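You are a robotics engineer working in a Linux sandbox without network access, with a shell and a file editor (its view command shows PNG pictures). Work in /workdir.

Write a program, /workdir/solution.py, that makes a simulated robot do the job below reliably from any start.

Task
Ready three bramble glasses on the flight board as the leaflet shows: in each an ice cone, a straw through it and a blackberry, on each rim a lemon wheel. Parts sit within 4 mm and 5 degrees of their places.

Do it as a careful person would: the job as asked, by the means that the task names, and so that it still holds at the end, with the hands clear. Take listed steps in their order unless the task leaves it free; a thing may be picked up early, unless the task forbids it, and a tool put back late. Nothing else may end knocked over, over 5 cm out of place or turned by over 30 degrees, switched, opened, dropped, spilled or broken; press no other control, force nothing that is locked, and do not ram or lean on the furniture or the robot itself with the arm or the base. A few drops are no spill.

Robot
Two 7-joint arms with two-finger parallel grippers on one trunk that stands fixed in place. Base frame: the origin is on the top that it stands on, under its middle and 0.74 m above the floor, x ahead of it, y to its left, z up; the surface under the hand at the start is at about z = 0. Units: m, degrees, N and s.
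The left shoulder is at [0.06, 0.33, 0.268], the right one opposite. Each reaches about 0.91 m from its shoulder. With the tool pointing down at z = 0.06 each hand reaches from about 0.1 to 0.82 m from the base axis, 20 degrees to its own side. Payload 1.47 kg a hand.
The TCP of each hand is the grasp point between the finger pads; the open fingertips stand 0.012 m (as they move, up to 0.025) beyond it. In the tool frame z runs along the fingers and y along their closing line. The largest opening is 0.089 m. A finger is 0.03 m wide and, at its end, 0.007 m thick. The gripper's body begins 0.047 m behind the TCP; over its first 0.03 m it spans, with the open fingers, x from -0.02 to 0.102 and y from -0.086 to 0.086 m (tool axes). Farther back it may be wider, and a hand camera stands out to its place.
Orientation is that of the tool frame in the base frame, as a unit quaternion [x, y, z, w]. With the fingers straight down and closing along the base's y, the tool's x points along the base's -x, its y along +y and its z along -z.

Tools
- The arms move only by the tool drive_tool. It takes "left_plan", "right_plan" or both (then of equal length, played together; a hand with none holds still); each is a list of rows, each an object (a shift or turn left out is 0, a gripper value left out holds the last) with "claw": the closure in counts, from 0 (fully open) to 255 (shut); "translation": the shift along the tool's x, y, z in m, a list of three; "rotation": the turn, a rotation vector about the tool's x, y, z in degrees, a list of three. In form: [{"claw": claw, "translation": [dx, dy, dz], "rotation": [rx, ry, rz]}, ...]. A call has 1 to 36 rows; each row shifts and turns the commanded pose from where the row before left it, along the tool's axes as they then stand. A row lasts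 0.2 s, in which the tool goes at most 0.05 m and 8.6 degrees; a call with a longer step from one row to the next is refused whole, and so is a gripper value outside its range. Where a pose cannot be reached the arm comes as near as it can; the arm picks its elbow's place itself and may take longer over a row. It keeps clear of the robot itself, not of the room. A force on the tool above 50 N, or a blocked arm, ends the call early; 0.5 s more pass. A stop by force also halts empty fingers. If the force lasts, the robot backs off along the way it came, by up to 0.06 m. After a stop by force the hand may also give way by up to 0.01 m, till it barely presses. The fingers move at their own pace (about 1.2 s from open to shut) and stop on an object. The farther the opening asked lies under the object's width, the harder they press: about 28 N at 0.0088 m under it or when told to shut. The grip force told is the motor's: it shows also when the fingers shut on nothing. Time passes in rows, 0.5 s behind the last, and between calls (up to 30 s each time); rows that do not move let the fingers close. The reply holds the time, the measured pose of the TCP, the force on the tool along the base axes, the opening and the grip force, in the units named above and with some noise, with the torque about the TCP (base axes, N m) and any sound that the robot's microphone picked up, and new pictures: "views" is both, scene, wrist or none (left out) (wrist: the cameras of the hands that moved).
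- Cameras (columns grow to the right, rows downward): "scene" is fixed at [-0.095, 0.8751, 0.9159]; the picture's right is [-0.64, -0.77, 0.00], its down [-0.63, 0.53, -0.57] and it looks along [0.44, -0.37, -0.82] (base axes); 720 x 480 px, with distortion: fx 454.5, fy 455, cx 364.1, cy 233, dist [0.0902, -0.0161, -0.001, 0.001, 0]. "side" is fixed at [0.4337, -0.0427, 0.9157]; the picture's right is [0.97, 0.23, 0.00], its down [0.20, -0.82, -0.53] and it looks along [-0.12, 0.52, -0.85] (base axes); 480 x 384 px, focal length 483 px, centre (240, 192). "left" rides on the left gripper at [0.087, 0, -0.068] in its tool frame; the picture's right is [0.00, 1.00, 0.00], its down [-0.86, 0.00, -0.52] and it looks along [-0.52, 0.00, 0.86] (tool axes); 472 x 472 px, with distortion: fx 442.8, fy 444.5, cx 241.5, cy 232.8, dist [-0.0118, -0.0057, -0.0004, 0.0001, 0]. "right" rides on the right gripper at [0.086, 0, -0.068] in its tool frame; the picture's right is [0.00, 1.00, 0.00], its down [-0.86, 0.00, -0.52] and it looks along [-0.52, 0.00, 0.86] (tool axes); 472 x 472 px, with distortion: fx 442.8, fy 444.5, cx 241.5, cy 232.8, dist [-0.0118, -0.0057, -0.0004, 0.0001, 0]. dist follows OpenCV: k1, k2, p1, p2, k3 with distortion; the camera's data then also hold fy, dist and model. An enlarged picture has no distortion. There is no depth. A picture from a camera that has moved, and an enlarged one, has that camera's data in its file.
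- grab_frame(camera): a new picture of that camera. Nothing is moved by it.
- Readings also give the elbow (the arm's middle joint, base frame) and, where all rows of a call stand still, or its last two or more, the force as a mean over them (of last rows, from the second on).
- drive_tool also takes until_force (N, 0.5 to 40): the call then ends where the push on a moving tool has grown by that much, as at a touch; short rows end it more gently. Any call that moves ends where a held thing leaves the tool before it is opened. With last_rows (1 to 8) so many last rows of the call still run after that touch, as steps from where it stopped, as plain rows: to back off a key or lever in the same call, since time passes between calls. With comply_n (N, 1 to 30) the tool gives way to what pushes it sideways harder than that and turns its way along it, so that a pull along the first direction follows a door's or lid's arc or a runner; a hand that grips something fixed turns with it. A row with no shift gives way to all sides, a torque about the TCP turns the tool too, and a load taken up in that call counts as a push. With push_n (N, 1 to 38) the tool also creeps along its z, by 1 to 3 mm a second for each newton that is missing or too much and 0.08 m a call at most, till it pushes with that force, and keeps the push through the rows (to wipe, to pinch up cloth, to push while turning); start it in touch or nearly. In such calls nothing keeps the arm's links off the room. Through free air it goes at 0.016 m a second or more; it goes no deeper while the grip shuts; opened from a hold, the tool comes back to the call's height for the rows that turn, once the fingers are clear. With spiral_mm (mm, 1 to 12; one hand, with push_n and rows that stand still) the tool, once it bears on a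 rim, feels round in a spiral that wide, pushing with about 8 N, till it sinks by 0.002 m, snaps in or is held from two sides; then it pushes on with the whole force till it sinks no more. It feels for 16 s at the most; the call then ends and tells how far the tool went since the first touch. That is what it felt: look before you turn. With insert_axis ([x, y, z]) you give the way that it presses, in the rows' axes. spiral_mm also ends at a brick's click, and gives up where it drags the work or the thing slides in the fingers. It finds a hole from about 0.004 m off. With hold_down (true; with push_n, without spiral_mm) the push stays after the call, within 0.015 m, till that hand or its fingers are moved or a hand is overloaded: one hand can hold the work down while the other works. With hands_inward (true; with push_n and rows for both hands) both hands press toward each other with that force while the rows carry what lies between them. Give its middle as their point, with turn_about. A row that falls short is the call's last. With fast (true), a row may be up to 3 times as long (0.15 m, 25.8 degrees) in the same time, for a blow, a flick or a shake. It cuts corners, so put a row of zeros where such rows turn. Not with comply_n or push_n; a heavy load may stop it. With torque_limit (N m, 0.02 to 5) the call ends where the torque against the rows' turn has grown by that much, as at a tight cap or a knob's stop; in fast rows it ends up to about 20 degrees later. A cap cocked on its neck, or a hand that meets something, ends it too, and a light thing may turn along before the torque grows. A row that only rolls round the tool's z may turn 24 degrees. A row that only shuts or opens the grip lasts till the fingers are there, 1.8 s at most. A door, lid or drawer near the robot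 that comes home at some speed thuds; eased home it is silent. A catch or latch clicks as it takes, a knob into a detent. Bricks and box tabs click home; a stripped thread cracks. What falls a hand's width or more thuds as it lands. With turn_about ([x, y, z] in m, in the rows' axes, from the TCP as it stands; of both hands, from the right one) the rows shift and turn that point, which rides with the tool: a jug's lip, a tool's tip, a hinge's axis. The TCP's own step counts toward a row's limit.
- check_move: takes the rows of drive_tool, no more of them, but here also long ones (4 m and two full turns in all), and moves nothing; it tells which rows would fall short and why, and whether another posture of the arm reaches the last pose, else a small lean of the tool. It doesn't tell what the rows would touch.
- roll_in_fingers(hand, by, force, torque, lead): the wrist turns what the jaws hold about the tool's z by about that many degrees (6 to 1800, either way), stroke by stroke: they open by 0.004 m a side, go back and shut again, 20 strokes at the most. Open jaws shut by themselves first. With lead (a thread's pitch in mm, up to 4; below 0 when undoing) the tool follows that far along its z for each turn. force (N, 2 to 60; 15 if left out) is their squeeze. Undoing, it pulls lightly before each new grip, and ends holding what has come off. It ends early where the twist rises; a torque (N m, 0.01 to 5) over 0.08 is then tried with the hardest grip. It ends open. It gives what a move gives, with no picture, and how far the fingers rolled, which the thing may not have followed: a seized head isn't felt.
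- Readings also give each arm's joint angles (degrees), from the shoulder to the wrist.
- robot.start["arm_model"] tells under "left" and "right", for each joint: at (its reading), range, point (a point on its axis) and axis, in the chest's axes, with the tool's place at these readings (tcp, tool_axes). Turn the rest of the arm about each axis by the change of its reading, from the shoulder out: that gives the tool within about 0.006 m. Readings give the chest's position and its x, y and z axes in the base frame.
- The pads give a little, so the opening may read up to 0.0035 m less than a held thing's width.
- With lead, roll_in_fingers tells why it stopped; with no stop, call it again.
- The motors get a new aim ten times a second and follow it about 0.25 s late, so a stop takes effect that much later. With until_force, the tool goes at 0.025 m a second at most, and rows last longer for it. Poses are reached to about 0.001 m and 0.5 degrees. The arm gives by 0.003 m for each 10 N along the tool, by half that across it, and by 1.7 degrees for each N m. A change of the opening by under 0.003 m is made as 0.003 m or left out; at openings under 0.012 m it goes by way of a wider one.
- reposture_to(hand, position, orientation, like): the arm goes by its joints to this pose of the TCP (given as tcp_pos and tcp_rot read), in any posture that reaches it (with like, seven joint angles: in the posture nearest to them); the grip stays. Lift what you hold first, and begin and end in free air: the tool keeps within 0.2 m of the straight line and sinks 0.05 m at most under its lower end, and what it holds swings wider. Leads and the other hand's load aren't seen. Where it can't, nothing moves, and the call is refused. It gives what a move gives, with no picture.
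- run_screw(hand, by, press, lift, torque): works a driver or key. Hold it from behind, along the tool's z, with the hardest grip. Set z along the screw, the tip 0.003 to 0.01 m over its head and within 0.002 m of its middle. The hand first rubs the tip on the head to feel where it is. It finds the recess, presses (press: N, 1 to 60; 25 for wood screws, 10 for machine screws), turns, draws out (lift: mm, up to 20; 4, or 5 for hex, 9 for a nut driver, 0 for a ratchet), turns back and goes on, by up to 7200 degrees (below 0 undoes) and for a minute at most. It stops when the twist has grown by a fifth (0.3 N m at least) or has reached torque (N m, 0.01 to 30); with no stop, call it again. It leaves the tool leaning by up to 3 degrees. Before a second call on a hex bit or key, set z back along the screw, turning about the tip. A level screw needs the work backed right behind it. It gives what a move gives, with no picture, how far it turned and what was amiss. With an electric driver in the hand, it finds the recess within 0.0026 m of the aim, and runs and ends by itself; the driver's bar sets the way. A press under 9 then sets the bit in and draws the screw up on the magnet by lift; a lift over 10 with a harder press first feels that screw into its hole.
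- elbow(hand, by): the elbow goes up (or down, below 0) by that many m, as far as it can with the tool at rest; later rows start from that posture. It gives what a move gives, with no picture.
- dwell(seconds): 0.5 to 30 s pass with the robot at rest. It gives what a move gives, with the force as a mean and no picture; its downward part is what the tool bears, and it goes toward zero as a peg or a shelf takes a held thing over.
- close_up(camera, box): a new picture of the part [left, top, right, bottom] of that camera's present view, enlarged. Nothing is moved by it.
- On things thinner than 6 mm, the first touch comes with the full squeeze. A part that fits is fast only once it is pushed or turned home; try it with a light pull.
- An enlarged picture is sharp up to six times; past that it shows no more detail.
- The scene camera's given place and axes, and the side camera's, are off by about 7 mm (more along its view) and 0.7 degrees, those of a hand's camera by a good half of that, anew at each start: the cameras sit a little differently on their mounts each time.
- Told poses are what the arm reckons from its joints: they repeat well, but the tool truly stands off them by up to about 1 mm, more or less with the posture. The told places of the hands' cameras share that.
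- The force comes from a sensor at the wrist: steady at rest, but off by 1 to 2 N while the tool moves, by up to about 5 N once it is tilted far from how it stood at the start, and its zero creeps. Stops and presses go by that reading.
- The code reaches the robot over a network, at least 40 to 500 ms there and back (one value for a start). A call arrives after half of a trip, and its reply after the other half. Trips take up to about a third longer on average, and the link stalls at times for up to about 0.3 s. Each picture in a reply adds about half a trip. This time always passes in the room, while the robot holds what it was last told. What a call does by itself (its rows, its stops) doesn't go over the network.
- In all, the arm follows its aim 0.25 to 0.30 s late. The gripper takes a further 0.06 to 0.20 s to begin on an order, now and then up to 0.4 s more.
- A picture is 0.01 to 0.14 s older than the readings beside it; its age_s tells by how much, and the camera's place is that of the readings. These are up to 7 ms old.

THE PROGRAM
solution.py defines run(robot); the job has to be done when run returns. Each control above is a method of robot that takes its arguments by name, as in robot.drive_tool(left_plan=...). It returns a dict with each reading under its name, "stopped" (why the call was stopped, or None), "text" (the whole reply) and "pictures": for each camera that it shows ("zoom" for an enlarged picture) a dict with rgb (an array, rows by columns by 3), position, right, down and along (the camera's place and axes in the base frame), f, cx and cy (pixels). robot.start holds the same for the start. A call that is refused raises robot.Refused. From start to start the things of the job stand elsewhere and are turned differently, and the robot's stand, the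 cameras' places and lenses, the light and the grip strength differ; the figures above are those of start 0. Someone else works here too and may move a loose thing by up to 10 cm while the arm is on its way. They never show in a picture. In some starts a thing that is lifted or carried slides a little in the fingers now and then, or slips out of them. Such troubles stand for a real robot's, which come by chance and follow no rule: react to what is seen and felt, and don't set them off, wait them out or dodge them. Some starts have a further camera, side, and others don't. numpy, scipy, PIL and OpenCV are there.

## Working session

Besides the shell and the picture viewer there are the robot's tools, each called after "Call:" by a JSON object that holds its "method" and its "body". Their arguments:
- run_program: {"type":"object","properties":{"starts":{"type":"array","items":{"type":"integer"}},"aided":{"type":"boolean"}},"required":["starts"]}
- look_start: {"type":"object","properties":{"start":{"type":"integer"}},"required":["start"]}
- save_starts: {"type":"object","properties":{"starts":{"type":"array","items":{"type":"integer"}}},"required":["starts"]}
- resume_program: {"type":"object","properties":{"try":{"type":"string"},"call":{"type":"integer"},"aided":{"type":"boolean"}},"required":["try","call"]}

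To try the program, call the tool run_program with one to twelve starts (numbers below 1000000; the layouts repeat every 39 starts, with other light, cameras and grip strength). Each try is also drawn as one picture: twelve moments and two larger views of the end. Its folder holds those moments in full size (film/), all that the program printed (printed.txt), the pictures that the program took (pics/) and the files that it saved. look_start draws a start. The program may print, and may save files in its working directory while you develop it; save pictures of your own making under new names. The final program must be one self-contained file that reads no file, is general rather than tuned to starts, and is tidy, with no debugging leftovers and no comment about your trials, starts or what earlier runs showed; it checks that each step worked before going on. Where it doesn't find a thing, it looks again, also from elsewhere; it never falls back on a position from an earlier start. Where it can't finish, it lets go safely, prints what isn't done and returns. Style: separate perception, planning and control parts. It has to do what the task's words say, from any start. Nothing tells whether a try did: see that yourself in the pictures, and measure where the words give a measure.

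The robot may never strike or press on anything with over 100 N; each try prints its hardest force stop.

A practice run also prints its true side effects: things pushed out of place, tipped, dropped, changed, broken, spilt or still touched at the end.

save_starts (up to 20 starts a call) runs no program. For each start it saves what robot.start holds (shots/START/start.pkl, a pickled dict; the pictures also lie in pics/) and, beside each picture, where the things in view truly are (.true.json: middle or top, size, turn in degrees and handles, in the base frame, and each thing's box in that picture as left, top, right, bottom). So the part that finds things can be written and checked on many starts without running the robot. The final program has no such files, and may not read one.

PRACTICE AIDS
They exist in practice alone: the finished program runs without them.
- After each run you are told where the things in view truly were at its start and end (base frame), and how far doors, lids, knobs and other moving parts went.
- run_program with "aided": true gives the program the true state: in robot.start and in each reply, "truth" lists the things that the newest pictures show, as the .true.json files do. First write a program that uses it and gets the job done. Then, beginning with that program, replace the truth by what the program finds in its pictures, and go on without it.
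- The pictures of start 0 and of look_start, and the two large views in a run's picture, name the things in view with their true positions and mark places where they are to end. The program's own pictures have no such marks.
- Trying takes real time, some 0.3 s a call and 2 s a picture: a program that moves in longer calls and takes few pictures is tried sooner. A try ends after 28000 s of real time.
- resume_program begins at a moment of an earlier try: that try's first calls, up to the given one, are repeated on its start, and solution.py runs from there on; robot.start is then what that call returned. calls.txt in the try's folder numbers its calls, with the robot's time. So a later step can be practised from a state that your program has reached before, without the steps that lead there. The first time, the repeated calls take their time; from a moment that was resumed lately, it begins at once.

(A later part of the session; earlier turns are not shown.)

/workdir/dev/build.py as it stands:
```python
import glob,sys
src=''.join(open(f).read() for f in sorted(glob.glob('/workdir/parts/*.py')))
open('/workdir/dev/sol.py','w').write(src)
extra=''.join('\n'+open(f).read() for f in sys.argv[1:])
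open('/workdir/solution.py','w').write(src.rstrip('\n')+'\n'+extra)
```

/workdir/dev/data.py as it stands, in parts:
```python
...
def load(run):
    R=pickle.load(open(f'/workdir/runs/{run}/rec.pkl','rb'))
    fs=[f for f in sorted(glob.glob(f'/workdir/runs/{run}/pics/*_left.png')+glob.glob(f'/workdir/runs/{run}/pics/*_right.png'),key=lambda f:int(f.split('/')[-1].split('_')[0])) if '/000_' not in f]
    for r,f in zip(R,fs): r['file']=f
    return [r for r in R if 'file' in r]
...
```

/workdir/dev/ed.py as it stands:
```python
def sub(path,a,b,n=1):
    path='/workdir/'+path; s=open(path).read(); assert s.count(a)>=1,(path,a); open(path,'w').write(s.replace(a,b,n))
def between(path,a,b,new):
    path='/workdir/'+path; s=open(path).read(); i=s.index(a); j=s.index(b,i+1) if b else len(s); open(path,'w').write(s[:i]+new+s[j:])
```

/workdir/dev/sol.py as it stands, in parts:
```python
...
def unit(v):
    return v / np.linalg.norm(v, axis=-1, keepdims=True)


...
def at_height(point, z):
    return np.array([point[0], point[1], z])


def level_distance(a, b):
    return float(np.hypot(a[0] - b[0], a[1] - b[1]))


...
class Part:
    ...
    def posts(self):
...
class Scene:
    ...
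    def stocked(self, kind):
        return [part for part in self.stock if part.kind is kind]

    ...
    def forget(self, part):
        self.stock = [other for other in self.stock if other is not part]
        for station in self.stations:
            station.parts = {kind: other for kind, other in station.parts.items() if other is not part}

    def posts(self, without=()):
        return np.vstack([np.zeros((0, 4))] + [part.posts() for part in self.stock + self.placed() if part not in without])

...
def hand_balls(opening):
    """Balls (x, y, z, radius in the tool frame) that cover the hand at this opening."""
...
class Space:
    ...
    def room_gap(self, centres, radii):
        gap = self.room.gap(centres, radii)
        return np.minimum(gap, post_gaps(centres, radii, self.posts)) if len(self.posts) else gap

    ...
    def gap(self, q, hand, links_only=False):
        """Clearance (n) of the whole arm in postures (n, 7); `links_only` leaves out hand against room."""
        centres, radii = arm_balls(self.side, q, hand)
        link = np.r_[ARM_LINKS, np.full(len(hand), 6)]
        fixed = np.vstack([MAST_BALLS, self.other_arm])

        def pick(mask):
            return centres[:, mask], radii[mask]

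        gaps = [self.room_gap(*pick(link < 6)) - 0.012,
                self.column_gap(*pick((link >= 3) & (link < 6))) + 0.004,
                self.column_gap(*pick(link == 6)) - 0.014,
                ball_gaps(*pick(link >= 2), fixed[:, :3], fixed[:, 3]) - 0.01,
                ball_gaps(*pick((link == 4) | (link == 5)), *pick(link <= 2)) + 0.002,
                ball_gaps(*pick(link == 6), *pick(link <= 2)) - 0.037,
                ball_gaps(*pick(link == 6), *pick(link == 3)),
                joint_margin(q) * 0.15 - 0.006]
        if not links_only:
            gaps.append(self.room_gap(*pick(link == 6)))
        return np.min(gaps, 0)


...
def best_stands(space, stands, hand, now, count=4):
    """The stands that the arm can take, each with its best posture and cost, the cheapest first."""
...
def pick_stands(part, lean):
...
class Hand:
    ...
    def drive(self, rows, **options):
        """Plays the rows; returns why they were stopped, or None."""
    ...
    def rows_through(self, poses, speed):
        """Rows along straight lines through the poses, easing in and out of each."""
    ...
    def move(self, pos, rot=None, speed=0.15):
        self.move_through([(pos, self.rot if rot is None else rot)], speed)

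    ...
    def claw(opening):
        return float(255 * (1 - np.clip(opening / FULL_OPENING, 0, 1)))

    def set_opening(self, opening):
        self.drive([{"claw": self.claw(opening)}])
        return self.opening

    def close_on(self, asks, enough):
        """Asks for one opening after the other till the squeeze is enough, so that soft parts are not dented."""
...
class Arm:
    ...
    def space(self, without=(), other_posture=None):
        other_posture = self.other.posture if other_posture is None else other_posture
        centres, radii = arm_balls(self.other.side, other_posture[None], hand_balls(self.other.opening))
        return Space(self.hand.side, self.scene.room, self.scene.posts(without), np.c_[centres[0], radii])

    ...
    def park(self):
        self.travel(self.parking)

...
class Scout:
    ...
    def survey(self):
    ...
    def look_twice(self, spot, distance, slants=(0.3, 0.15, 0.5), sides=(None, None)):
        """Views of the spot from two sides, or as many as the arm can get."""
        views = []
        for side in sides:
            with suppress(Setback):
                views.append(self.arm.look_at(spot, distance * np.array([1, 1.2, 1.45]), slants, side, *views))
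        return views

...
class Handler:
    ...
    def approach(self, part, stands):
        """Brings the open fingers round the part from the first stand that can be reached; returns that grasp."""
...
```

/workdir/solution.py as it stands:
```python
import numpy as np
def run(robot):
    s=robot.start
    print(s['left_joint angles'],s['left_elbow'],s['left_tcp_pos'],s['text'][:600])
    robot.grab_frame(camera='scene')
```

```bash
cd /workdir && cat parts/23_fit.py; sed -n '/^def find_standing/,$p' parts/24_find.py
```

```text
# ======================================================================================
# Perception: fitting outlines
# ======================================================================================

def circle(radius, z, count=48):
    return heading(np.arange(count) * 2 * np.pi / count) * radius + z * UP


BOARD_SOLID = np.array([[x * BOARD_LENGTH, y * BOARD_WIDTH, z * BOARD_TOP]
                        for x in (-0.5, 0.5) for y in (-0.5, 0.5) for z in (-0.5, 0.5)])
CONE_SOLID = np.vstack([circle(CONE_FOOT_RADIUS, -CONE_HEIGHT / 2), circle(CONE_TOP_RADIUS, CONE_HEIGHT / 2)])
STRAW_SOLID = np.vstack([circle(STRAW_RADIUS, z * STRAW_LENGTH, 12) for z in (-0.5, 0.5)])
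WHEEL_SOLID = np.vstack([circle(WHEEL_RADIUS, y * WHEEL_THICKNESS)[:, [0, 2, 1]] for y in (-0.5, 0.5)])
BERRY_SOLID = np.vstack([circle(np.cos(a), np.sin(a), 32) for a in np.linspace(-1.5, 1.5, 17)]) * BERRY_AXES * BERRY_LOOK
GLASS_SOLID = np.vstack([circle(SEAT_RADIUS, -GLASS_HEIGHT / 2), circle(RIM_RADIUS + LIP_RADIUS, GLASS_HEIGHT / 2)])
SOLIDS = {GLASS: GLASS_SOLID, CONE: CONE_SOLID, STRAW: STRAW_SOLID, WHEEL: WHEEL_SOLID, BERRY: BERRY_SOLID}
FACES = {kind: np.unique(ConvexHull(solid).equations.round(6), axis=0) for kind, solid in SOLIDS.items()}


@dataclass
class Trace:
    """Points of an outline in the part's frame, with their outward normals in one picture."""
    view: View
    points: np.ndarray
    normals: np.ndarray
    cues: tuple             # (channel, sign, offset): `sign` times the channel falls outward at that offset
    weight: float = 1.0

    def responses(self, pose, shifts, side=1.1):
        """How well the picture shows the outline (0 to 1) at its pixels plus `shifts` (points, k, 2); NaN if hidden."""
        points, normals, total = pose.apply(self.points), self.normals[:, None], 0
        pixels, size = self.view.project(points)[:, None] + shifts, self.view.pixel_size(points)[:, None, None]
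        for channel, sign, offset in self.cues:
            inner, outer = (sample(self.view.channel(channel), pixels + normals * (offset / size + s)) for s in (-side, side))
            fall = np.abs(inner - outer) if sign == 0 else np.maximum(sign * (inner - outer), 0)
            total = total + fall / (fall + (0.1 if channel in MIXES else 0.25))
        return np.where(self.view.hides(points)[:, None], np.nan, total / len(self.cues))

    @property
    def weights(self):
        return np.full(len(self.points), 20 * self.weight / len(self.points))


def ring_trace(view, pose, points, cues, weight=1.0):
    pixels = view.project(pose.apply(points))
    along = np.roll(pixels, -1, 0) - np.roll(pixels, 1, 0)
    normals = unit(along[:, ::-1] * [1, -1] + 1e-9)
    return Trace(view, points, normals * np.sign(np.sum(normals * (pixels - pixels.mean(0)))), cues, weight)


def silhouette_trace(view, pose, solid, cues, weight=1.0, count=80):
    """The outline of a convex solid; half of the points go by its length, half by its bending."""
    pixels = view.project(pose.apply(solid))
    first = cv2.convexHull(pixels.astype(np.float32), returnPoints=False)[:, 0]
    second = np.roll(first, -1)
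    along = pixels[second] - pixels[first]
    length, bend = np.linalg.norm(along, axis=1), np.abs(wrap(bearing(along) - np.roll(bearing(along), 1)))
    ends = np.r_[0, np.cumsum(length / length.sum() + (bend + np.roll(bend, -1)) / (2 * bend.sum()))]
    place = np.interp((np.arange(count) + 0.5) * 2 / count, ends, np.arange(len(ends)))
    edge, share = place.astype(int), (0.1 + 0.8 * (place % 1))[:, None]
    normals = unit(along[edge, ::-1] * [1, -1] + 1e-9)
    return Trace(view, solid[first[edge]] * (1 - share) + solid[second[edge]] * share, normals, cues, weight)


def glass_traces(view, pose):
    lip = (("grey", 1, -LIP_RADIUS), ("grey", -1, LIP_RADIUS))
    return [ring_trace(view, pose, circle(RIM_RADIUS, GLASS_HEIGHT / 2 - LIP_RADIUS / 2, 96), lip)]


def cone_traces(view, pose):
    """The dark bore, as far as the funnel's lip leaves it in sight; in glare the lip and the top's edge do not show."""
    top, eye = CONE_HEIGHT / 2, pose.inverse().apply(view.eye().pos)
    mouth = circle(CONE_BORE, top) + at_height(eye, 0) * FUNNEL_DEPTH / max(eye[2] - top + FUNNEL_DEPTH, 0.02)
    mouth[:, :2] *= np.minimum(1, FUNNEL_RADIUS / np.linalg.norm(mouth[:, :2], axis=1, keepdims=True))
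    traces = [ring_trace(view, pose, mouth, (("grey", -1, 0),)),
              silhouette_trace(view, pose, CONE_SOLID, (("grey", 0, 0),), 0.4)]
    if not view.glares(pose.apply(circle(CONE_TOP_RADIUS - 0.002, top))):
        traces += [ring_trace(view, pose, circle(FUNNEL_RADIUS, top), (("grey", -1, 0),), 0.6),
                   ring_trace(view, pose, circle(CONE_TOP_RADIUS, top), (("grey", 0, 0),), 0.8)]
    return traces


def straw_traces(view, pose):
    return [silhouette_trace(view, pose, STRAW_SOLID, (("magenta", 1, 0), ("purple", 1, 0), ("grey", -1, 0))),
            ring_trace(view, pose, circle(STRAW_BORE, STRAW_LENGTH / 2, 24), (("grey", -1, 0),), 0.5)]


def wheel_traces(view, pose):
    return [silhouette_trace(view, pose, WHEEL_SOLID, (("gold", 1, 0), ("grey", 0, 0)))]


def berry_traces(view, pose):
    return [silhouette_trace(view, pose, BERRY_SOLID, (("grey", -1, 0),))]


def board_traces(view, pose):
    seats = [ring_trace(view, pose, circle(SEAT_RADIUS, BOARD_TOP / 2) + [k * SEAT_PITCH, 0, 0], (("grey", -1, 0),), 0.5)
             for k in (-1, 0, 1)]
    return seats + [silhouette_trace(view, pose, BOARD_SOLID, (("grey", -1, 0), ("wood", -1, 0)), count=160)]


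TRACES = {BOARD: board_traces, GLASS: glass_traces, CONE: cone_traces, STRAW: straw_traces, WHEEL: wheel_traces,
          BERRY: berry_traces}
LEAST_QUALITY = {BOARD: 0.2, GLASS: 0.28, CONE: 0.26, STRAW: 0.42, WHEEL: 0.36, BERRY: 0.35}
LEAST_SHOWN = {BOARD: 0.08, GLASS: 0.15, CONE: 0.2, STRAW: 0.2, WHEEL: 0.2, BERRY: 0.2}
STEEP_ENOUGH = 1.05     # a flatter line of sight shows neither a glass's rim nor a shift on the table well


def slide(direction, spread):
    """A freedom of a fit: a shift, with the spread to expect."""
    return np.r_[np.asarray(direction) * spread, 0, 0, 0]


def swivel(axis, spread):
    """A freedom of a fit: a turn about an axis through the fit's pivot, with the spread to expect."""
    return np.r_[0, 0, 0, np.asarray(axis) * spread]


def on_table(spread, turn=0.0):
    return [slide((1, 0, 0), spread), slide((0, 1, 0), spread)] + [swivel(UP, turn)] * (turn > 0)


@dataclass
class Fit:
    pose: Pose
    quality: float      # how well the pictures show the outline there, 0 to 1
    shown: float        # the share of the outline that the best picture has in view
    matches: list       # (trace, pixels found, weights)

    def confirms(self, kind):
        return self.shown > LEAST_SHOWN[kind] and self.quality > LEAST_QUALITY[kind]

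    def refutes(self, kind):
        """Whether the place is in view and clearly does not show the part."""
        return self.shown > LEAST_SHOWN[kind] and self.quality < 0.65 * LEAST_QUALITY[kind]


def fit_outline(traces_of, views, start, freedoms, searched=3, pivot=None):
    """Moves a pose along its freedoms till its outline lies on the edges in the pictures.

    The first `searched` freedoms are tried out over 2.5 spreads; then each point is drawn to its nearest edge."""
    freedoms, pivot = np.array(freedoms), start.pos if pivot is None else pivot
    count, searched = len(freedoms), min(searched, len(freedoms))
    views = [view for view in views if view.depth(start.pos) > 0.04]
    if not views:
        return Fit(start, 0.0, 0.0, [])

    def pose_at(x):
        twist = x @ freedoms
        turn = matrix_of(twist[3:])
        return Pose(pivot + twist[:3] + turn @ (start.pos - pivot), turn @ start.rot)

    def linearised(x):
        """The traces at x, and how their pixels move with each freedom (points, freedoms, 2)."""
        traces = [trace for view in views for trace in traces_of(view, pose_at(x))]
        poses = [pose_at(x + 0.01 * e) for e in np.vstack([np.zeros(count), np.eye(count)])]
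        pixels = [np.stack([t.view.project(pose.apply(t.points)) for pose in poses], 1) for t in traces]
        return traces, [100 * (p[:, 1:] - p[:, :1]) for p in pixels]

    x, span = np.zeros(count), np.full(searched, 2.5)
    for _ in range(3):
        traces, motions = linearised(x)
        travel = 2 * span * np.percentile(np.linalg.norm(np.concatenate(motions)[:, :searched], axis=2), 90, axis=0)
        pace = max(1.5, (np.prod(travel + 3) / 3000) ** (1 / searched))
        axes = [np.linspace(-s, s, 2 * int(t / pace / 2) + 3) for s, t in zip(span, travel)]
        trials = np.stack(np.meshgrid(*axes), -1).reshape(-1, searched)
        score = sum(t.weights @ np.nan_to_num(t.responses(pose_at(x), trials @ m[:, :searched], 0.6 + pace / 2), nan=0.15)
                    for t, m in zip(traces, motions)) / sum(t.weights.sum() for t in traces)
        x[:searched] += trials[np.argmax(score - 0.003 * ((x[:searched] + trials) ** 2).sum(1))]
        span = np.minimum(span, [2.5 * (axis[1] - axis[0]) for axis in axes])
        if pace == 1.5:
            break

    steps = np.arange(-7, 7.1, 0.5)
    for windows in ((3.0, 2.5, 2.0), (2.0, 1.6, 1.6), (1.6, 1.3, 1.3, 1.3)):
        traces, motions = linearised(x)
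        normals, weights = (np.concatenate([getattr(t, name) for t in traces]) for name in ("normals", "weights"))
        pixels = np.concatenate([t.view.project(pose_at(x).apply(t.points)) for t in traces])
        slopes = np.einsum("nfp,np->nf", np.concatenate(motions), normals)
        raw = np.concatenate([t.responses(pose_at(x), t.normals[:, None] * steps[:, None]) for t in traces])
        response, change = np.nan_to_num(raw), np.zeros(count)
        for window in windows:
            pull = response ** 6 * np.exp(-0.5 * ((steps - (slopes @ change)[:, None]) / window) ** 2)
            found = (pull @ steps) / (pull.sum(1) + 1e-12)
            trust = weights * pull.max(1) ** (1 / 3) / (1 + ((found - slopes @ change) / window * 2) ** 2) / 0.3 ** 2
            change = np.linalg.solve(slopes.T * trust @ slopes + np.eye(count), slopes.T @ (trust * found) - x)
        x = x + change
    off = np.abs(steps - (slopes @ change)[:, None])
    visible = np.isfinite(raw[:, len(steps) // 2])
    sharpness = (response * (off <= 1)).max(1) - np.average(response, 1, (off >= 3.5) + 1e-9)
    quality = float(sharpness @ (weights * visible) / max(weights @ visible, 1e-6))
    cuts = np.cumsum([len(t.points) for t in traces])[:-1]
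    shown = max(part.mean() for part in np.array_split(visible, len(views)))
    return Fit(pose_at(x), quality, float(shown),
               list(zip(traces, np.split(pixels + normals * found[:, None], cuts), np.split(trust * visible, cuts))))


def fit_standing(part, views, spread):
    """Fits a part that stands where it is believed to, give or take about 2.5 times `spread`."""
    turn = {BOARD: 3 * spread, WHEEL: 0.1, BERRY: 0.2}.get(part.kind, 0)
    return fit_outline(TRACES[part.kind], views, part.pose, on_table(spread, turn))


def fit_freely(part, views, spread):
    """Fits a part that may also stand higher or lower, or lean; this takes views from two sides."""
    kind, leans = part.kind, [swivel(axis, 0.04) for axis in np.eye(3)[:2]]
    if kind is STRAW:
        freedoms = on_table(spread) + leans + [slide(UP, 0.002)]
        return fit_outline(straw_traces, views, part.pose, freedoms, 4, part.pose.apply(0.05 * UP))
    turns = {WHEEL: leans + [swivel(UP, 0.1)], BERRY: [swivel(UP, 0.3)]}.get(kind, [])
    rise = slide(UP, 2 * spread if kind is BERRY else spread)
    return fit_outline(TRACES[kind], views, part.pose, on_table(spread) + [rise] + turns)


def grip_axes(tool):
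    """The level direction in the plane of the pads, and the closing line."""
    return unit(np.cross(tool.rot[:, 1], UP)), tool.rot[:, 1]


def fit_gripped(part, view):
    """Fits a part that the fingers have closed on, while it still rests where it stood."""
    along, across = grip_axes(view.tool)
    if part.kind is STRAW:
        freedoms = [swivel(across, 0.02), swivel(along, 0.006), slide(across, 0.0005)]
        return fit_outline(straw_traces, [view], part.pose, freedoms, pivot=part.pose.apply(-STRAW_LENGTH / 2 * UP))
    freedoms = [slide(across, 0.001)] + [slide(along, 0.001)] * bool(view.slant(part.pos) < STEEP_ENOUGH)
    return fit_outline(TRACES[part.kind], [view], part.pose, freedoms)


def fit_held(part, view):
    """Fits a carried part: it may have slid, but not upward, and a straw may have swung between the pads.

    One picture does not tell how far off a small part is, so that gets only one freedom in the plane of the pads."""
    along, across = grip_axes(view.tool)
    down, level, sideways = slide(UP, 0.003), slide(along, 0.0006), slide(across, 0.0007)
    if part.kind is STRAW:
        swings = [swivel(across, 0.025), swivel(along, 0.006), sideways]
        choices = [[down] + swings, swings]
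    elif part.kind is GLASS:
        choices = [[down, level, sideways], [level, sideways]]
    else:
        choices = [[down, sideways], [sideways]] if view.slant(part.pos) > 0.4 else [[sideways]]
    for freedoms in choices:
        fit = fit_outline(TRACES[part.kind], [view], part.pose, freedoms, pivot=view.tool.apply(0.015 * UP))
        if fit.pose.pos[2] < part.pos[2] + 0.0012:
            break
    return fit


def find_standing(kind, views, grid, room):
    """The standing parts of one kind that the views show on the grid, the likeliest first.

    Stock is laid out in rows, so a part with a neighbour at the holder's pitch is likelier than one without."""
    found = []
    for score, place in search(kind, views, grid, kind.stock_height, 0.002):
        showing = [view for view in views if view.shows(place + kind.height / 2 * UP)]
        yaws = np.arange(0, np.pi, 0.4) if kind in (WHEEL, BERRY) else [0.0]
        fit = max((fit_standing(Part(kind, standing(place, yaw)), showing, 0.003) for yaw in yaws),
                  key=lambda fit: fit.quality)
        if room.admits(place) and fit.quality > 0.6 * LEAST_QUALITY[kind]:
            found.append((np.sqrt(score) * fit.quality ** 2, Part(kind, fit.pose)))

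    def merit(entry):
        in_row = any(abs(level_distance(entry[1].pos, other.pos) - kind.pitch) < 0.003 and worth > entry[0] / 3
                     for worth, other in found)
        return entry[0] * (1 + 2 * in_row)

    parts = []
    for _, part in sorted(found, key=merit, reverse=True):
        if all(level_distance(part.pos, other.pos) > APART[kind] for other in parts):
            parts.append(part)
    return parts


def on_bare_table(part, views):
    """Whether there is wood all round the part's foot, and no tray."""
    ring = at_height(part.pos, 0) + circle(np.abs(SOLIDS[part.kind][:, 0]).max() + 0.004, 0, 24)
    wood = np.concatenate([sample(view.channel("wood"), view.project(ring))[~view.among([part]).hides(ring)] for view in views])
    return np.mean(wood > 0.5) > 0.7 * np.mean(np.isfinite(wood))


def find_loose(kind, views, grid, room):
    """The standing parts of one kind that the views confirm, in their holders or on the bare table."""
    parts = []
    for part in find_standing(kind, views, grid, room) if views else []:
        if kind in (CONE, BERRY) and on_bare_table(part, views):
            part.pose = standing(at_height(part.pos, kind.height / 2), part.pose.yaw)
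        fit = fit_standing(part, views, 0.001)
        if fit.confirms(kind):
            parts.append(Part(kind, fit.pose))
    return parts


def plain_in_all(part, views):
    """Whether there are two views or more, and each of them alone shows the part."""
    return len(views) > 1 and all(fit_standing(part, [view], 0.0003).confirms(part.kind) for view in views)


def flat_of(turns, widths, lean):
    """The turn at which the jaws would lie on two flats of a cone, from its widths between them at other turns.

    Leaning fingers touch it a little to the side of their closing line."""
    trials, aside = np.linspace(-0.5, 0.5, 61) * CONE_FLAT, np.arctan(CONE_TAPER * np.tan(lean))
    shape = sum(np.cos(CONE_FLAT / 2 - np.abs(wrap(turns - trials[:, None] + s, CONE_FLAT))) for s in (aside, -aside)) / 2
    return trials[(widths - np.mean(widths) * shape).std(1).argmin()]
```

```bash
cd /workdir && cat parts/20_view.py parts/22_search.py; sed -n '1,/^class Room/p' parts/24_find.py
```

```text
# ======================================================================================
# Perception: pictures
# ======================================================================================

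def ramp(value, low, high):
    """0 at `low`, 1 at `high`, and level beyond both."""
    return np.clip((value - low) / (high - low), 0, 1)


COLOURS = {
    "wood": lambda red, warm: ramp(np.hypot(red, warm * np.where(warm > 0, 0.5, 1)), 0.15, 0.08),
    "brown": lambda red, warm: ramp(np.hypot(red + 0.02, warm + 0.18), 0.15, 0.07),
    "pale": lambda red, warm: ramp(np.hypot(red + 0.24, warm + 0.33), 0.25, 0.12),
    "yellow": lambda red, warm: ramp(warm - red, 0.15, 0.6),
    "purple": lambda red, warm: ramp(red - warm, 0.35, 1.1),
}


MIXES = {"grey": (1 / 3, 1 / 3, 1 / 3), "magenta": (1, -2, 1), "gold": (0.35, 0.65, -1)}


class Camera:
    """What has been learnt about a hand camera: how it sits on its mount, and how it renders the table's wood."""

    def __init__(self):
        self.mount = np.zeros(6)            # shift and rotation vector, in tool axes
        self.wood = np.array([0.26, 0.34])  # log(red / green), log(green / blue)


class View:
    """A hand camera's picture, freed of distortion."""

    def __init__(self, camera, picture, tool, opening):
        self.camera, self.tool, self.opening = camera, tool, opening
        self.channels, self.occluders = {}, []
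        self.told = Pose(tool.apply(CAMERA_IN_TOOL), np.array([picture[k] for k in ("right", "down", "along")]).T)
        self.lens = np.array([[picture["f"], 0, picture["cx"]], [0, picture.get("fy", picture["f"]), picture["cy"]],
                              [0, 0, 1.0]])
        rgb = np.ascontiguousarray(picture["rgb"][..., :3], np.uint8)
        self.size = rgb.shape[1::-1]
        warp = cv2.initUndistortRectifyMap(self.lens, np.array(picture.get("dist", np.zeros(5)), float), None,
                                           self.lens, self.size, cv2.CV_32FC1)
        self.rgb = cv2.remap(rgb, *warp, cv2.INTER_CUBIC, borderMode=cv2.BORDER_REPLICATE)
        self.seen = cv2.remap(np.ones(rgb.shape[:2], np.uint8), *warp, cv2.INTER_NEAREST)
        half, tip = opening / 2, fingertip_reach(opening)
        finger = np.array([[x * wide, half + y, tip - back] for x in (-1, 1) for wide, y, back in (
            (0.016, -0.0002, -0.0007), (0.016, 0.009, -0.0007), (0.017, 0.016, 0.012), (0.022, 0.045, 0.06),
            (0.022, -0.0002, 0.06))])
        for side in (1, -1):
            hull = cv2.convexHull(self.project(tool.apply(finger * [1, side, 1])).astype(np.float32))
            cv2.fillConvexPoly(self.seen, np.round(hull).astype(np.int32), 0)

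    def among(self, parts):
        """The same view, knowing that these parts may stand in the way."""
        other = copy.copy(self)
        other.occluders = parts
        return other

    def hides(self, points):
        """For each point, whether its line of sight passes through one of the occluders; a glass is open at the top."""
        hidden = np.zeros(len(points), bool)
        for part in self.occluders:
            faces, frame = FACES[part.kind], part.pose.inverse()
            local, eye = frame.apply(points), frame.apply(self.eye().pos)
            near, far = (p @ faces[:, :3].T + faces[:, 3] - 0.0012 for p in (local, eye))
            crossing = near / (near - far + 1e-12)
            through = np.where(far < near, crossing, 0).max(1) < np.where(far > near, crossing, 1).min(1)
            if part.kind is GLASS:
                mouth = local + (eye - local) * ((GLASS_HEIGHT / 2 - local[:, 2]) / (eye[2] - local[:, 2]))[:, None]
                within = np.hypot(mouth[:, 0], mouth[:, 1]) < RIM_RADIUS - 2 * LIP_RADIUS
                through &= ~(within & (near.max(1) < 0) & (local[:, 2] > -GLASS_HEIGHT / 3))
            hidden |= through
        return hidden

    def eye(self, mount=None):
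        """The camera's true pose."""
        mount = self.camera.mount if mount is None else mount
        return Pose(self.told.pos + self.tool.rot @ mount[:3], matrix_of(self.tool.rot @ mount[3:]) @ self.told.rot)

    def project(self, points, mount=None):
        rays = self.eye(mount).inverse().apply(points) @ self.lens.T
        return rays[..., :2] / np.maximum(rays[..., 2:], 1e-3)

    def depth(self, points):
        return self.eye().inverse().apply(points)[..., 2]

    def slant(self, point):
        """How far the line of sight to the point is from the vertical."""
        return float(np.arccos(unit(self.eye().pos - point)[2]))

    def pixel_size(self, points):
        """The length that one pixel covers at the points."""
        return np.maximum(self.depth(points), 0.02) / self.lens[0, 0]

    def shows(self, points):
        return np.isfinite(sample(self.masked(np.zeros(self.seen.shape, np.float32)), self.project(points)))

    def glares(self, points):
        """Whether the picture is overexposed at half of the points or more."""
        return np.mean(sample(self.channel("light"), self.project(points)) > np.log(258)) >= 0.5

    def masked(self, image):
        return np.where(self.seen > 0, image, np.nan).astype(np.float32)

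    def logs(self, blur):
        return np.log(cv2.GaussianBlur(self.rgb.astype(np.float32), (0, 0), blur) + 8)

    def tints(self):
        """How much redder and how much less blue than the table's wood each pixel is."""
        logs = self.logs(0.9)
        return logs[..., 0] - logs[..., 1] - self.camera.wood[0], logs[..., 1] - logs[..., 2] - self.camera.wood[1]

    def channel(self, name):
        """One of the COLOURS, one of the MIXES over the brightness nearby, or the log of the brightness.

        It is NaN where the fingers hide the scene."""
        if name not in self.channels:
            if name in MIXES:
                rgb = cv2.GaussianBlur(self.rgb.astype(np.float32), (0, 0), 0.6)
                image = rgb @ MIXES[name] / (cv2.GaussianBlur(rgb.mean(2), (0, 0), 8) + 12)
            elif name in COLOURS:
                red, warm = self.tints()
                if name == "wood":      # overexposed wood has lost red
                    red = np.where(self.rgb[..., 0] > 250, np.maximum(red, 0), red)
                image = COLOURS[name](red, warm)
            else:
                image = self.logs(0.6).mean(2)
            self.channels[name] = self.masked(image)
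        return self.channels[name]


def sample(image, pixels):
    """The image's values at the pixels (..., 2); NaN outside it."""
    rows = np.asarray(pixels, np.float32).reshape(-1, np.atleast_2d(pixels).shape[-2], 2)
    return cv2.remap(image, rows, None, cv2.INTER_LINEAR, borderValue=np.nan).reshape(np.shape(pixels)[:-1])


# ======================================================================================
# Perception: searching the table
# ======================================================================================

class Grid:
    """Square cells over a stretch of the table; rows run along x, columns along y."""

    def __init__(self, low, high, cell=0.0015):
        self.low, self.cell = np.array(low[:2], float), cell
        self.shape = tuple(np.ceil((np.array(high[:2]) - self.low) / cell).astype(int))

    def places(self, index):
        return self.low + self.cell * np.asarray(index)

    def warp(self, view, image, z):
        """The picture as it falls on the level plane at height z."""
        eye = view.eye()
        plane = np.array([[0, self.cell, 0], [self.cell, 0, 0], at_height(self.low, z) - eye.pos]).T
        return cv2.warpPerspective(image, view.lens @ eye.rot.T @ plane, self.shape[::-1], borderValue=np.nan,
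                                   flags=cv2.INTER_LINEAR | cv2.WARP_INVERSE_MAP)

    def offsets(self, reach):
        steps = np.arange(-int(reach / self.cell) - 1, int(reach / self.cell) + 2) * self.cell
        return np.meshgrid(steps, steps, indexing="ij")

    def ring(self, inner, outer):
        radius = np.hypot(*self.offsets(outer))
        return (ramp(radius - inner, -self.cell / 2, self.cell / 2) if inner else 1) * ramp(
            radius - outer, self.cell / 2, -self.cell / 2)

    def mean(self, plan, kernel, least=0.7):
        """The plan's mean under the kernel, where at least that share of it was seen."""
        kernel, seen = (kernel / kernel.sum()).astype(np.float32), np.isfinite(plan)
        total, share = (cv2.filter2D(p.astype(np.float32), -1, kernel, borderType=cv2.BORDER_CONSTANT)
                        for p in (np.where(seen, plan, 0), seen))
        return np.where(share > least, total / np.maximum(share, least), np.nan)

    def ring_mean(self, plan, inner, outer, least=0.7):
        return self.mean(plan, self.ring(inner, outer), least)

    def widest(self, plan, radius):
        """The greatest value within the radius; NaN stays."""
        grown = cv2.dilate(np.nan_to_num(plan, nan=-9.0).astype(np.float32), (self.ring(0, radius) > 0.5).astype(np.uint8))
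        return np.where(np.isfinite(plan), grown, np.nan)


def glass_score(grid, view, z):
    """A thin dark ring at the height of the rim."""
    light = grid.warp(view, view.channel("light"), z + GLASS_HEIGHT / 2)
    lines = ramp(-grid.widest(-grid.widest(light, 0.004), 0.004) - light, 0.04, 0.25)
    rim, inside, outside = (grid.ring_mean(lines, RIM_RADIUS + a, RIM_RADIUS + b)
                            for a, b in ((-0.001, 0.001), (-0.006, -0.0035), (0.0035, 0.006)))
    return 1.4 * (rim - (inside + outside) / 2)


def cone_score(grid, view, z):
    """A grey hole in a pale ring, above a pale body."""
    light, pale = (grid.warp(view, view.channel(name), z + CONE_HEIGHT / 2) for name in ("light", "pale"))
    ring, square = (grid.ring_mean(plan, 0.0072, 0.0095) for plan in (light - 5, (light - 5) ** 2))
    contrast = ring - 1.5 * np.sqrt(np.abs(square - ring ** 2)) - grid.ring_mean(light - 5, 0, 0.0045)
    body = grid.ring_mean(grid.warp(view, view.channel("pale"), z - 0.02), 0, 0.018, 0.4)
    return (ramp(contrast, 0.02, 0.14) * ramp(contrast, 1.3, 0.9) * ramp(grid.ring_mean(pale, 0, 0.0095), 0.6, 0.95)
            * ramp(body, 0.2, 0.6))


def straw_score(grid, view, z):
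    """Something thin and purple at every height."""
    thin = []
    for height in z + np.linspace(-0.04, 0.075, 6):
        purple = grid.warp(view, view.channel("purple"), height)
        thin.append(grid.widest(purple - grid.widest(-grid.widest(-purple, 0.008), 0.008), 0.003))
    return 1.3 * np.mean(np.sort(thin, 0)[:4], 0)


def wheel_score(grid, view, z):
    """Yellow at the top of the rind and at the middle, and not much of it all round."""
    top, middle = (grid.warp(view, view.channel("yellow"), z + rise) for rise in (WHEEL_RADIUS - 0.002, 0))
    return (np.sqrt(np.abs(grid.ring_mean(top, 0, 0.004) * grid.ring_mean(middle, 0, 0.004)))
            * ramp(grid.ring_mean(top, 0, 0.018), 0.05, 0.3) * ramp(grid.ring_mean(middle, 0.027, 0.033), 0.45, 0.25))


def berry_score(grid, view, z):
    """A black spot of its size, with light all round."""
    light = grid.warp(view, view.channel("light"), z)
    darkest = -grid.widest(-grid.ring_mean(light, 0, 0.003), 0.001)
    around = grid.ring(0.0145, 0.0155) > 0.3
    around = -cv2.dilate(np.nan_to_num(-darkest, nan=-9.0).astype(np.float32), around.astype(np.uint8))
    contrast = around - grid.ring_mean(light, 0.004, 0.008, 0.95)
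    return ramp(contrast, 0.1, 0.9) * ramp(grid.ring_mean(grid.warp(view, view.channel("purple"), z), 0, 0.008), 0.4, 0.2)


SCORES = {GLASS: glass_score, CONE: cone_score, STRAW: straw_score, WHEEL: wheel_score, BERRY: berry_score}
APART = {GLASS: 0.06, CONE: 0.04, STRAW: 0.02, WHEEL: 0.025, BERRY: 0.017}     # two parts of a kind are, at least


def fused(plans):
    """The mean over the views that show each cell; one view alone counts for less."""
    seen = np.isfinite(plans).sum(0)
    return np.nansum(plans, 0) / (seen + 0.5)


def search(kind, views, grid, z, slack):
    """Likely places of standing parts with their middles at height z: (score, place), the best first."""
    score = fused([grid.widest(SCORES[kind](grid, view, z), slack) for view in views])
    score = cv2.GaussianBlur(score, (0, 0), max(slack / grid.cell / 2, 0.7))
    found = []
    while len(found) < 10 and score.max() > 0.1:
        index = np.unravel_index(score.argmax(), score.shape)
        found.append((float(score[index]), at_height(grid.places(index), z)))
        cv2.circle(score, (int(index[1]), int(index[0])), int(APART[kind] / grid.cell), 0, -1)
    return found


def search_board(views, grid):
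    """The board's likeliest pose, and its score: a brown oblong with bare wood round it."""
    brown, wood = (fused([grid.warp(view, view.channel(name), BOARD_TOP) for view in views]) for name in ("brown", "wood"))
    x, y = grid.offsets(0.2)
    best = (-np.inf, None)
    for yaw in np.radians(np.arange(0.0, 180, 3)):
        out = np.maximum(np.abs(x * np.cos(yaw) + y * np.sin(yaw)) - BOARD_LENGTH / 2,
                         np.abs(y * np.cos(yaw) - x * np.sin(yaw)) - BOARD_WIDTH / 2)
        inside, border = out < 0, (out > 0.003) & (out < 0.02)
        kernel = (inside / inside.sum() - border / border.sum()).astype(np.float32)
        score = cv2.filter2D((brown - wood / 2).astype(np.float32), -1, kernel)
        index = np.unravel_index(score.argmax(), score.shape)
        if score[index] > best[0]:
            best = (float(score[index]), standing(at_height(grid.places(index), BOARD_TOP / 2), yaw))
    return best


# ======================================================================================
# Perception: the camera's errors, the room and the parts
# ======================================================================================

def learn_wood(camera, views):
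    """Sets the camera's idea of the wood to the commonest tint on the table before the robot."""
    grid = Grid((0.1, -0.3), (0.48, 0.48), 0.005)
    for reach in (0.3, 0.15, 0.1):
        tints = np.concatenate([np.stack([grid.warp(view, view.masked(tint), 0).ravel() for tint in view.tints()], 1)
                                for view in views])
        near = tints[np.linalg.norm(tints, axis=1) < reach]
        if len(near) > 200:
            camera.wood = camera.wood + np.median(near, 0)
    for view in views:
        view.channels.clear()


def calibrate(camera, views, landmarks, hiding):
    """Sets the camera's mount so that its pictures agree on parts that stand at known heights; corrects those too.

    `hiding` gives the parts that may stand before a landmark."""
    def moved(part, change):
        return Pose(part.pos + [*change[:2], 0], rot_z(change[2]) @ part.pose.rot)

    def residuals(x):
        out = [x[:3] / 0.005, x[3:6] / 0.008, x[6:] / 0.05]
        for part, found, change in zip(landmarks, matches, x[6:].reshape(-1, 3)):
            pose = moved(part, change)
            out += [((trace.view.project(pose.apply(trace.points), x[:6]) - pixels) * trace.normals).sum(1) * np.sqrt(trust)
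                    for trace, pixels, trust in found]
        return np.concatenate(out)

    for spread in (0.006, 0.003, 0.002):
        fits = [[fit_standing(part, [view.among(hiding(part))], spread) for view in views] for part in landmarks]
        matches = [[match for fit in row if fit.confirms(part.kind) and fit.shown > 0.4 for match in fit.matches]
                   for part, row in zip(landmarks, fits)]
        solved = least_squares(residuals, np.r_[camera.mount, np.zeros(3 * len(landmarks))], loss="soft_l1", x_scale=0.003)
        camera.mount = solved.x[:6]
        for part, change in zip(landmarks, solved.x[6:].reshape(-1, 3)):
            part.pose = moved(part, change)


class Room:
```

```bash
cd /workdir && cp -r parts parts_bak_053 && python3 - <<'E'
import sys; sys.path.insert(0,'dev')
from ed import *
sub('parts/30_planning.py',"""        gaps = [self.room_gap(*pick(link < 6)) - 0.012,
""","""        gaps = [self.room_gap(*pick(link < 6)) - 0.012,
                self.room.wall_y - (centres[..., 1] + radii)[:, link <= 3].max(1) - 0.028,
""")
E
python3 dev/build.py && cp dev/sol.py /tmp/sol_a.py; (OMP_NUM_THREADS=1 python3 dev/plantest.py 34 $(seq 0 2 38) > /tmp/pa.txt 2>&1 &) ; (OMP_NUM_THREADS=1 python3 dev/plantest.py $(seq 1 2 37) > /tmp/pb.txt 2>&1 &) ; sleep 100; cat /tmp/pa.txt /tmp/pb.txt; cat dev/data.py dev/lay.py
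```

```text
34 | l-30 l15 l-15 | l15 l-15 l0 | l15 l15 l15 | l0 l0 l-15 | l0 l45 l-15 41s
0 | l0 l0 l0 | l0 l0 l0 | l0 l0 l0 | l0 l0 l0 | l-15 l-15 l15 20s
2 | l0 l0 l0 | l0 l0 l0 | l15 r0 r0 | r0 r0 r0 | r-15 r-15 r-15 26s
1 | l-15 l-15 l0 | l0 l0 l0 | l0 l0 l0 | l0 l-15 l0 | l-15 l-15 l15 24s
3 | l-15 l30 l0 | l0 l0 l0 | l0 l0 l0 | l0 l0 l0 | l15 l-15 l15 27s
5 | l0 l15 l30 | l0 l0 l-15 | l15 l15 l15 | l0 l0 l-15 | l45 l15 l15 28s
import sys,glob,pickle; sys.path.insert(0,'/workdir/dev')
import numpy as np, cv2
from PIL import Image
import os
if os.path.exists("/workdir/pics/m1.png"): os.remove("/workdir/pics/m1.png")
def load(run):
    R=pickle.load(open(f'/workdir/runs/{run}/rec.pkl','rb'))
    fs=[f for f in sorted(glob.glob(f'/workdir/runs/{run}/pics/*_left.png')+glob.glob(f'/workdir/runs/{run}/pics/*_right.png'),key=lambda f:int(f.split('/')[-1].split('_')[0])) if '/000_' not in f]
    for r,f in zip(R,fs): r['file']=f
    return [r for r in R if 'file' in r]
def rgb(r): return np.array(Image.open(r['file']).convert('RGB'))
def montage(ims,cols,size,name):
    rows=(len(ims)+cols-1)//cols; M=Image.new('RGB',(size[0]*cols,size[1]*rows))
    for i,im in enumerate(ims): M.paste(Image.fromarray(im).resize(size,Image.LANCZOS),(i%cols*size[0],i//cols*size[1]))
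    M.save('/workdir/pics/'+name)
from sol import *
np.set_printoptions(precision=2,suppress=True,linewidth=170)
NAMES={'serving glass':GLASS,'ice cone':CONE,'purple straw':STRAW,'lemon wheel':WHEEL,'garnish blackberry':BERRY}
RUNS=['014_start1','016_start35','016_start2','016_start4','016_start7','025_start6','025_start12','025_start22','025_start42']
def view(r,cam):
    v=View(cam,{**r['cam'],'rgb':rgb(r)},Pose(*r['tool']),r['opening']); v.rec=r; return v
def truths(views,kind):
    out=[]
    for v in views:
        for t in v.rec['truth']:
            if (NAMES.get(t['name']) is kind or t['name']==kind) and not any(level_distance(t['centre'],o['centre'])<.005 for o in out): out.append(t)
    return out
def crop(v,p,half,size=120):
    c=v.project(np.array(p)); h=half/v.pixel_size(np.array(p)); k=size/(2*h)
    return cv2.warpAffine(v.rgb*np.where(v.seen>0,1,.5)[...,None].astype(np.float32),np.array([[k,0,size/2-k*c[0]],[0,k,size/2-k*c[1]]]),(size,size),flags=cv2.INTER_CUBIC).clip(0,255).astype(np.uint8)
def overlay(fit,v,half,size=240):
    im=crop(v,fit.pose.pos if not fit.matches else fit.pose.apply(np.concatenate([t.points for t,_,_ in fit.matches]).mean(0)),half,size)
    p=fit.pose.pos if not fit.matches else fit.pose.apply(np.concatenate([t.points for t,_,_ in fit.matches]).mean(0))
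    c=v.project(p); k=size/(2*half/v.pixel_size(p))
    for t,px,w in fit.matches:
        if t.view is v:
            for a in (v.project(fit.pose.apply(t.points))-c)*k+size/2:
                if 0<=a[0]<size-1 and 0<=a[1]<size-1: im[int(round(a[1])),int(round(a[0]))]=(0,255,0); im[int(round(a[1])),min(int(round(a[0]))+1,size-1)]=(0,255,0)
    return im
import pickle,json,glob,numpy as np,cv2
def truth(s):
    th={}
    for f in glob.glob(f'shots/{s%39}/pics/*.true.json'):
        for t in json.load(open(f))['things']:
            th[(t['name'],tuple(t['centre']))]=t
    out={}
    for (n,c),t in th.items(): out.setdefault(n,[]).append(t)
    return out
if __name__=='__main__':
    ims=[]
    for s in range(39):
        T=truth(s); im=np.full((150,300,3),255,np.uint8); S=200
        P=lambda x,y:(int((1.03-y)*S),int((0.65-x)*S))
        for y in (.33,-.33): cv2.circle(im,P(.06,y),13,(0,0,0),-1)
        b=T['flight board'][0]; a=np.radians(b['yaw']); c=np.array(b['centre'][:2]); e=np.array([np.cos(a),np.sin(a)]); n=np.array([-e[1],e[0]])
        cv2.fillPoly(im,[np.array([P(*(c+i*.165*e+j*.055*n)) for i,j in ((1,1),(1,-1),(-1,-1),(-1,1))])],(40,80,140))
        for k,col,r in (('serving glass',(255,150,0),8),('ice cone',(150,150,150),6),('purple straw',(200,0,200),2),('lemon wheel',(0,200,255),4),('garnish blackberry',(0,0,0),2)):
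            for t in T.get(k,[]): cv2.circle(im,P(*t['centre'][:2]),r,col,-1)
        cv2.putText(im,str(s),(250,20),0,.6,(0,0,255),2); cv2.rectangle(im,(0,0),(299,149),(0,0,0))
        ims.append(im)
        R=[c+i*.11*e for i in (-1,0,1)]
        dl=lambda p:np.hypot(p[0]-.06,p[1]-.33); dr=lambda p:np.hypot(p[0]-.06,p[1]+.33)
        f=lambda L,d:'%.2f-%.2f'%(min(map(d,L)),max(map(d,L)))
        g=lambda k:[t['centre'] for t in T[k]]
        if s in (0,4,6,7,17,18,19,20,21,23,26,30,34,35,36,38): print(s,'board L',f(R,dl),'R',f(R,dr),'glass L',f(g('serving glass'),dl),'cone L',f(g('ice cone'),dl),'straw L',f(g('purple straw'),dl),'R',f(g('purple straw'),dr),[k for k in T if len(T[k])!=3 and k!='flight board'])
    ims+= [ims[0]*0]*3
    cv2.imwrite('dev/v.png',np.vstack([np.hstack(ims[i:i+6]) for i in range(0,42,6)]))
```

```bash
cd /workdir && python3 - <<'E'
import pickle
R=pickle.load(open('runs/052_start34/rec.pkl','rb'))
seen=set()
for r in R[-8:]:
    for t in r['truth']:
        if t['name'] not in seen and (t['name']!='garnish blackberry' or t['tilt']): seen.add(t['name']); print(t)
E
cat > dev/drop.py <<'E'

def _run(robot):
    j=Job(robot); j.workers[1].arm.park(); j.worker.scout.survey(); s=j.scene; rng=np.random.default_rng(int(robot.start['left_tcp_pos'][0]*1e4))
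    st=s.stations[1]; w=j.worker
    for kind in (BERRY,WHEEL,STRAW,CONE,GLASS):
        for i,part in enumerate(list(s.stocked(kind))[:3 if kind in (WHEEL,STRAW) else 2]):
            try:
                part.felt=True; say('== drop',kind.name,i,mm(part.pos))
                grip=GRIPS[kind]; sp=replace(w.arm.space(),posts=s.posts([part]))
                w.handler.approach(part,best_stands(sp,pick_stands(part,0),hand_balls(grip.wide),w.hand.posture))
                w.hand.close_on((min(grip.holds)-.0005,) if kind is not BERRY else (.0215,),0)
                s.forget(part); p=w.hand.pos
                w.hand.move(p+rng.uniform(.07,.11)*UP,speed=.1)
                if i or kind in (CONE,GLASS):
                    q=w.hand.pos+rng.uniform(.05,.12)*UP; d=unit(at_height(s.board.pos-p,0))*.16
                    rows=w.hand.rows_through([(q,w.hand.rot),(q+d,w.hand.rot)],.15); rows[-5]['claw']=Hand.claw(grip.wide)
                    try: w.hand.drive(rows)
                    except Dropped: pass
                else: w.hand.set_opening(grip.loose)
                w.hand.set_opening(FULL_OPENING); w.hand.drive([{}]*10); w.hand.move(w.hand.pos+.05*UP)
                v=w.scout.look_twice(at_height(w.hand.pos,0),.45); T={tuple(t['centre']):t for x in v for t in x.truth if NAMES.get(t['name']) is kind}
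                T=[t for t in T.values() if all(level_distance(t['centre'],o.pos)>.004 for o in s.stocked(kind)) and tuple(t['centre']) not in G.setdefault('done',[])]
                for t in T[:1]:
                    G['done'].append(tuple(t['centre'])); say('FELL',kind.name,mm(t['centre']),t['yaw'],t['tilt'],'from',mm(p),'views',len(REC)-2)
                    w.scout.look_twice(np.array(t['centre'])+rng.normal(0,.01,3)*[1,1,0],.33); w.scout.look_twice(np.array(t['centre']),.22)
                if not T: say('FELL',kind.name,'lost')
            except Setback as e: say('SETBACK',e); w.hand.set_opening(FULL_OPENING); w.hand.move(w.hand.pos+.05*UP)
E
sleep 330; cat /tmp/pa.txt /tmp/pb.txt | grep -E "<|LIMIT|VIEW|CRASH|orient|f30"; cat /tmp/pa.txt /tmp/pb.txt | wc -l
```

```text
{'name': 'flight board', 'centre': [0.149, 0.166, 0.009], 'size': [0.33, 0.11, 0.018], 'yaw': 2.0, 'tilt': 0, 'foot_top_z': [0.0, 0.018]}
{'name': 'serving glass', 'centre': [0.04, 0.161, 0.059], 'size': [0.082, 0.082, 0.096], 'yaw': -46.0, 'tilt': 0, 'foot_top_z': [0.011, 0.107]}
{'name': 'ice cone', 'centre': [0.042, 0.163, 0.076], 'size': [0.058, 0.058, 0.1], 'yaw': 110.0, 'tilt': 0, 'foot_top_z': [0.026, 0.126]}
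{'name': 'purple straw', 'centre': [0.042, 0.162, 0.106], 'size': [0.006, 0.006, 0.16], 'yaw': 99.0, 'tilt': 0, 'foot_top_z': [0.026, 0.186]}
{'name': 'garnish blackberry', 'centre': [0.152, 0.094, 0.008], 'size': [0.022, 0.019, 0.018], 'yaw': -68.0, 'tilt': 62, 'foot_top_z': [-0.004, 0.021]}
{'name': 'lemon wheel', 'centre': [0.227, 0.145, 0.105], 'size': [0.042, 0.007, 0.041], 'yaw': -143.0, 'tilt': 3, 'foot_top_z': [0.084, 0.127]}
29 | l15 l0 l0 LIMIT | l0 l0 l0 | l15 l15 l15 | l0 l0 l-15 | l0 l-15 l-15 31s
31
```

```bash
cd /workdir && sleep 60; cat /tmp/pa.txt /tmp/pb.txt | grep -E "<|LIMIT|VIEW|CRASH|orient|f30"; cat /tmp/pa.txt /tmp/pb.txt | wc -l; python3 dev/build.py dev/debug.py dev/drop.py
```

```text
29 | l15 l0 l0 LIMIT | l0 l0 l0 | l15 l15 l15 | l0 l0 l-15 | l0 l-15 l-15 31s
37
```

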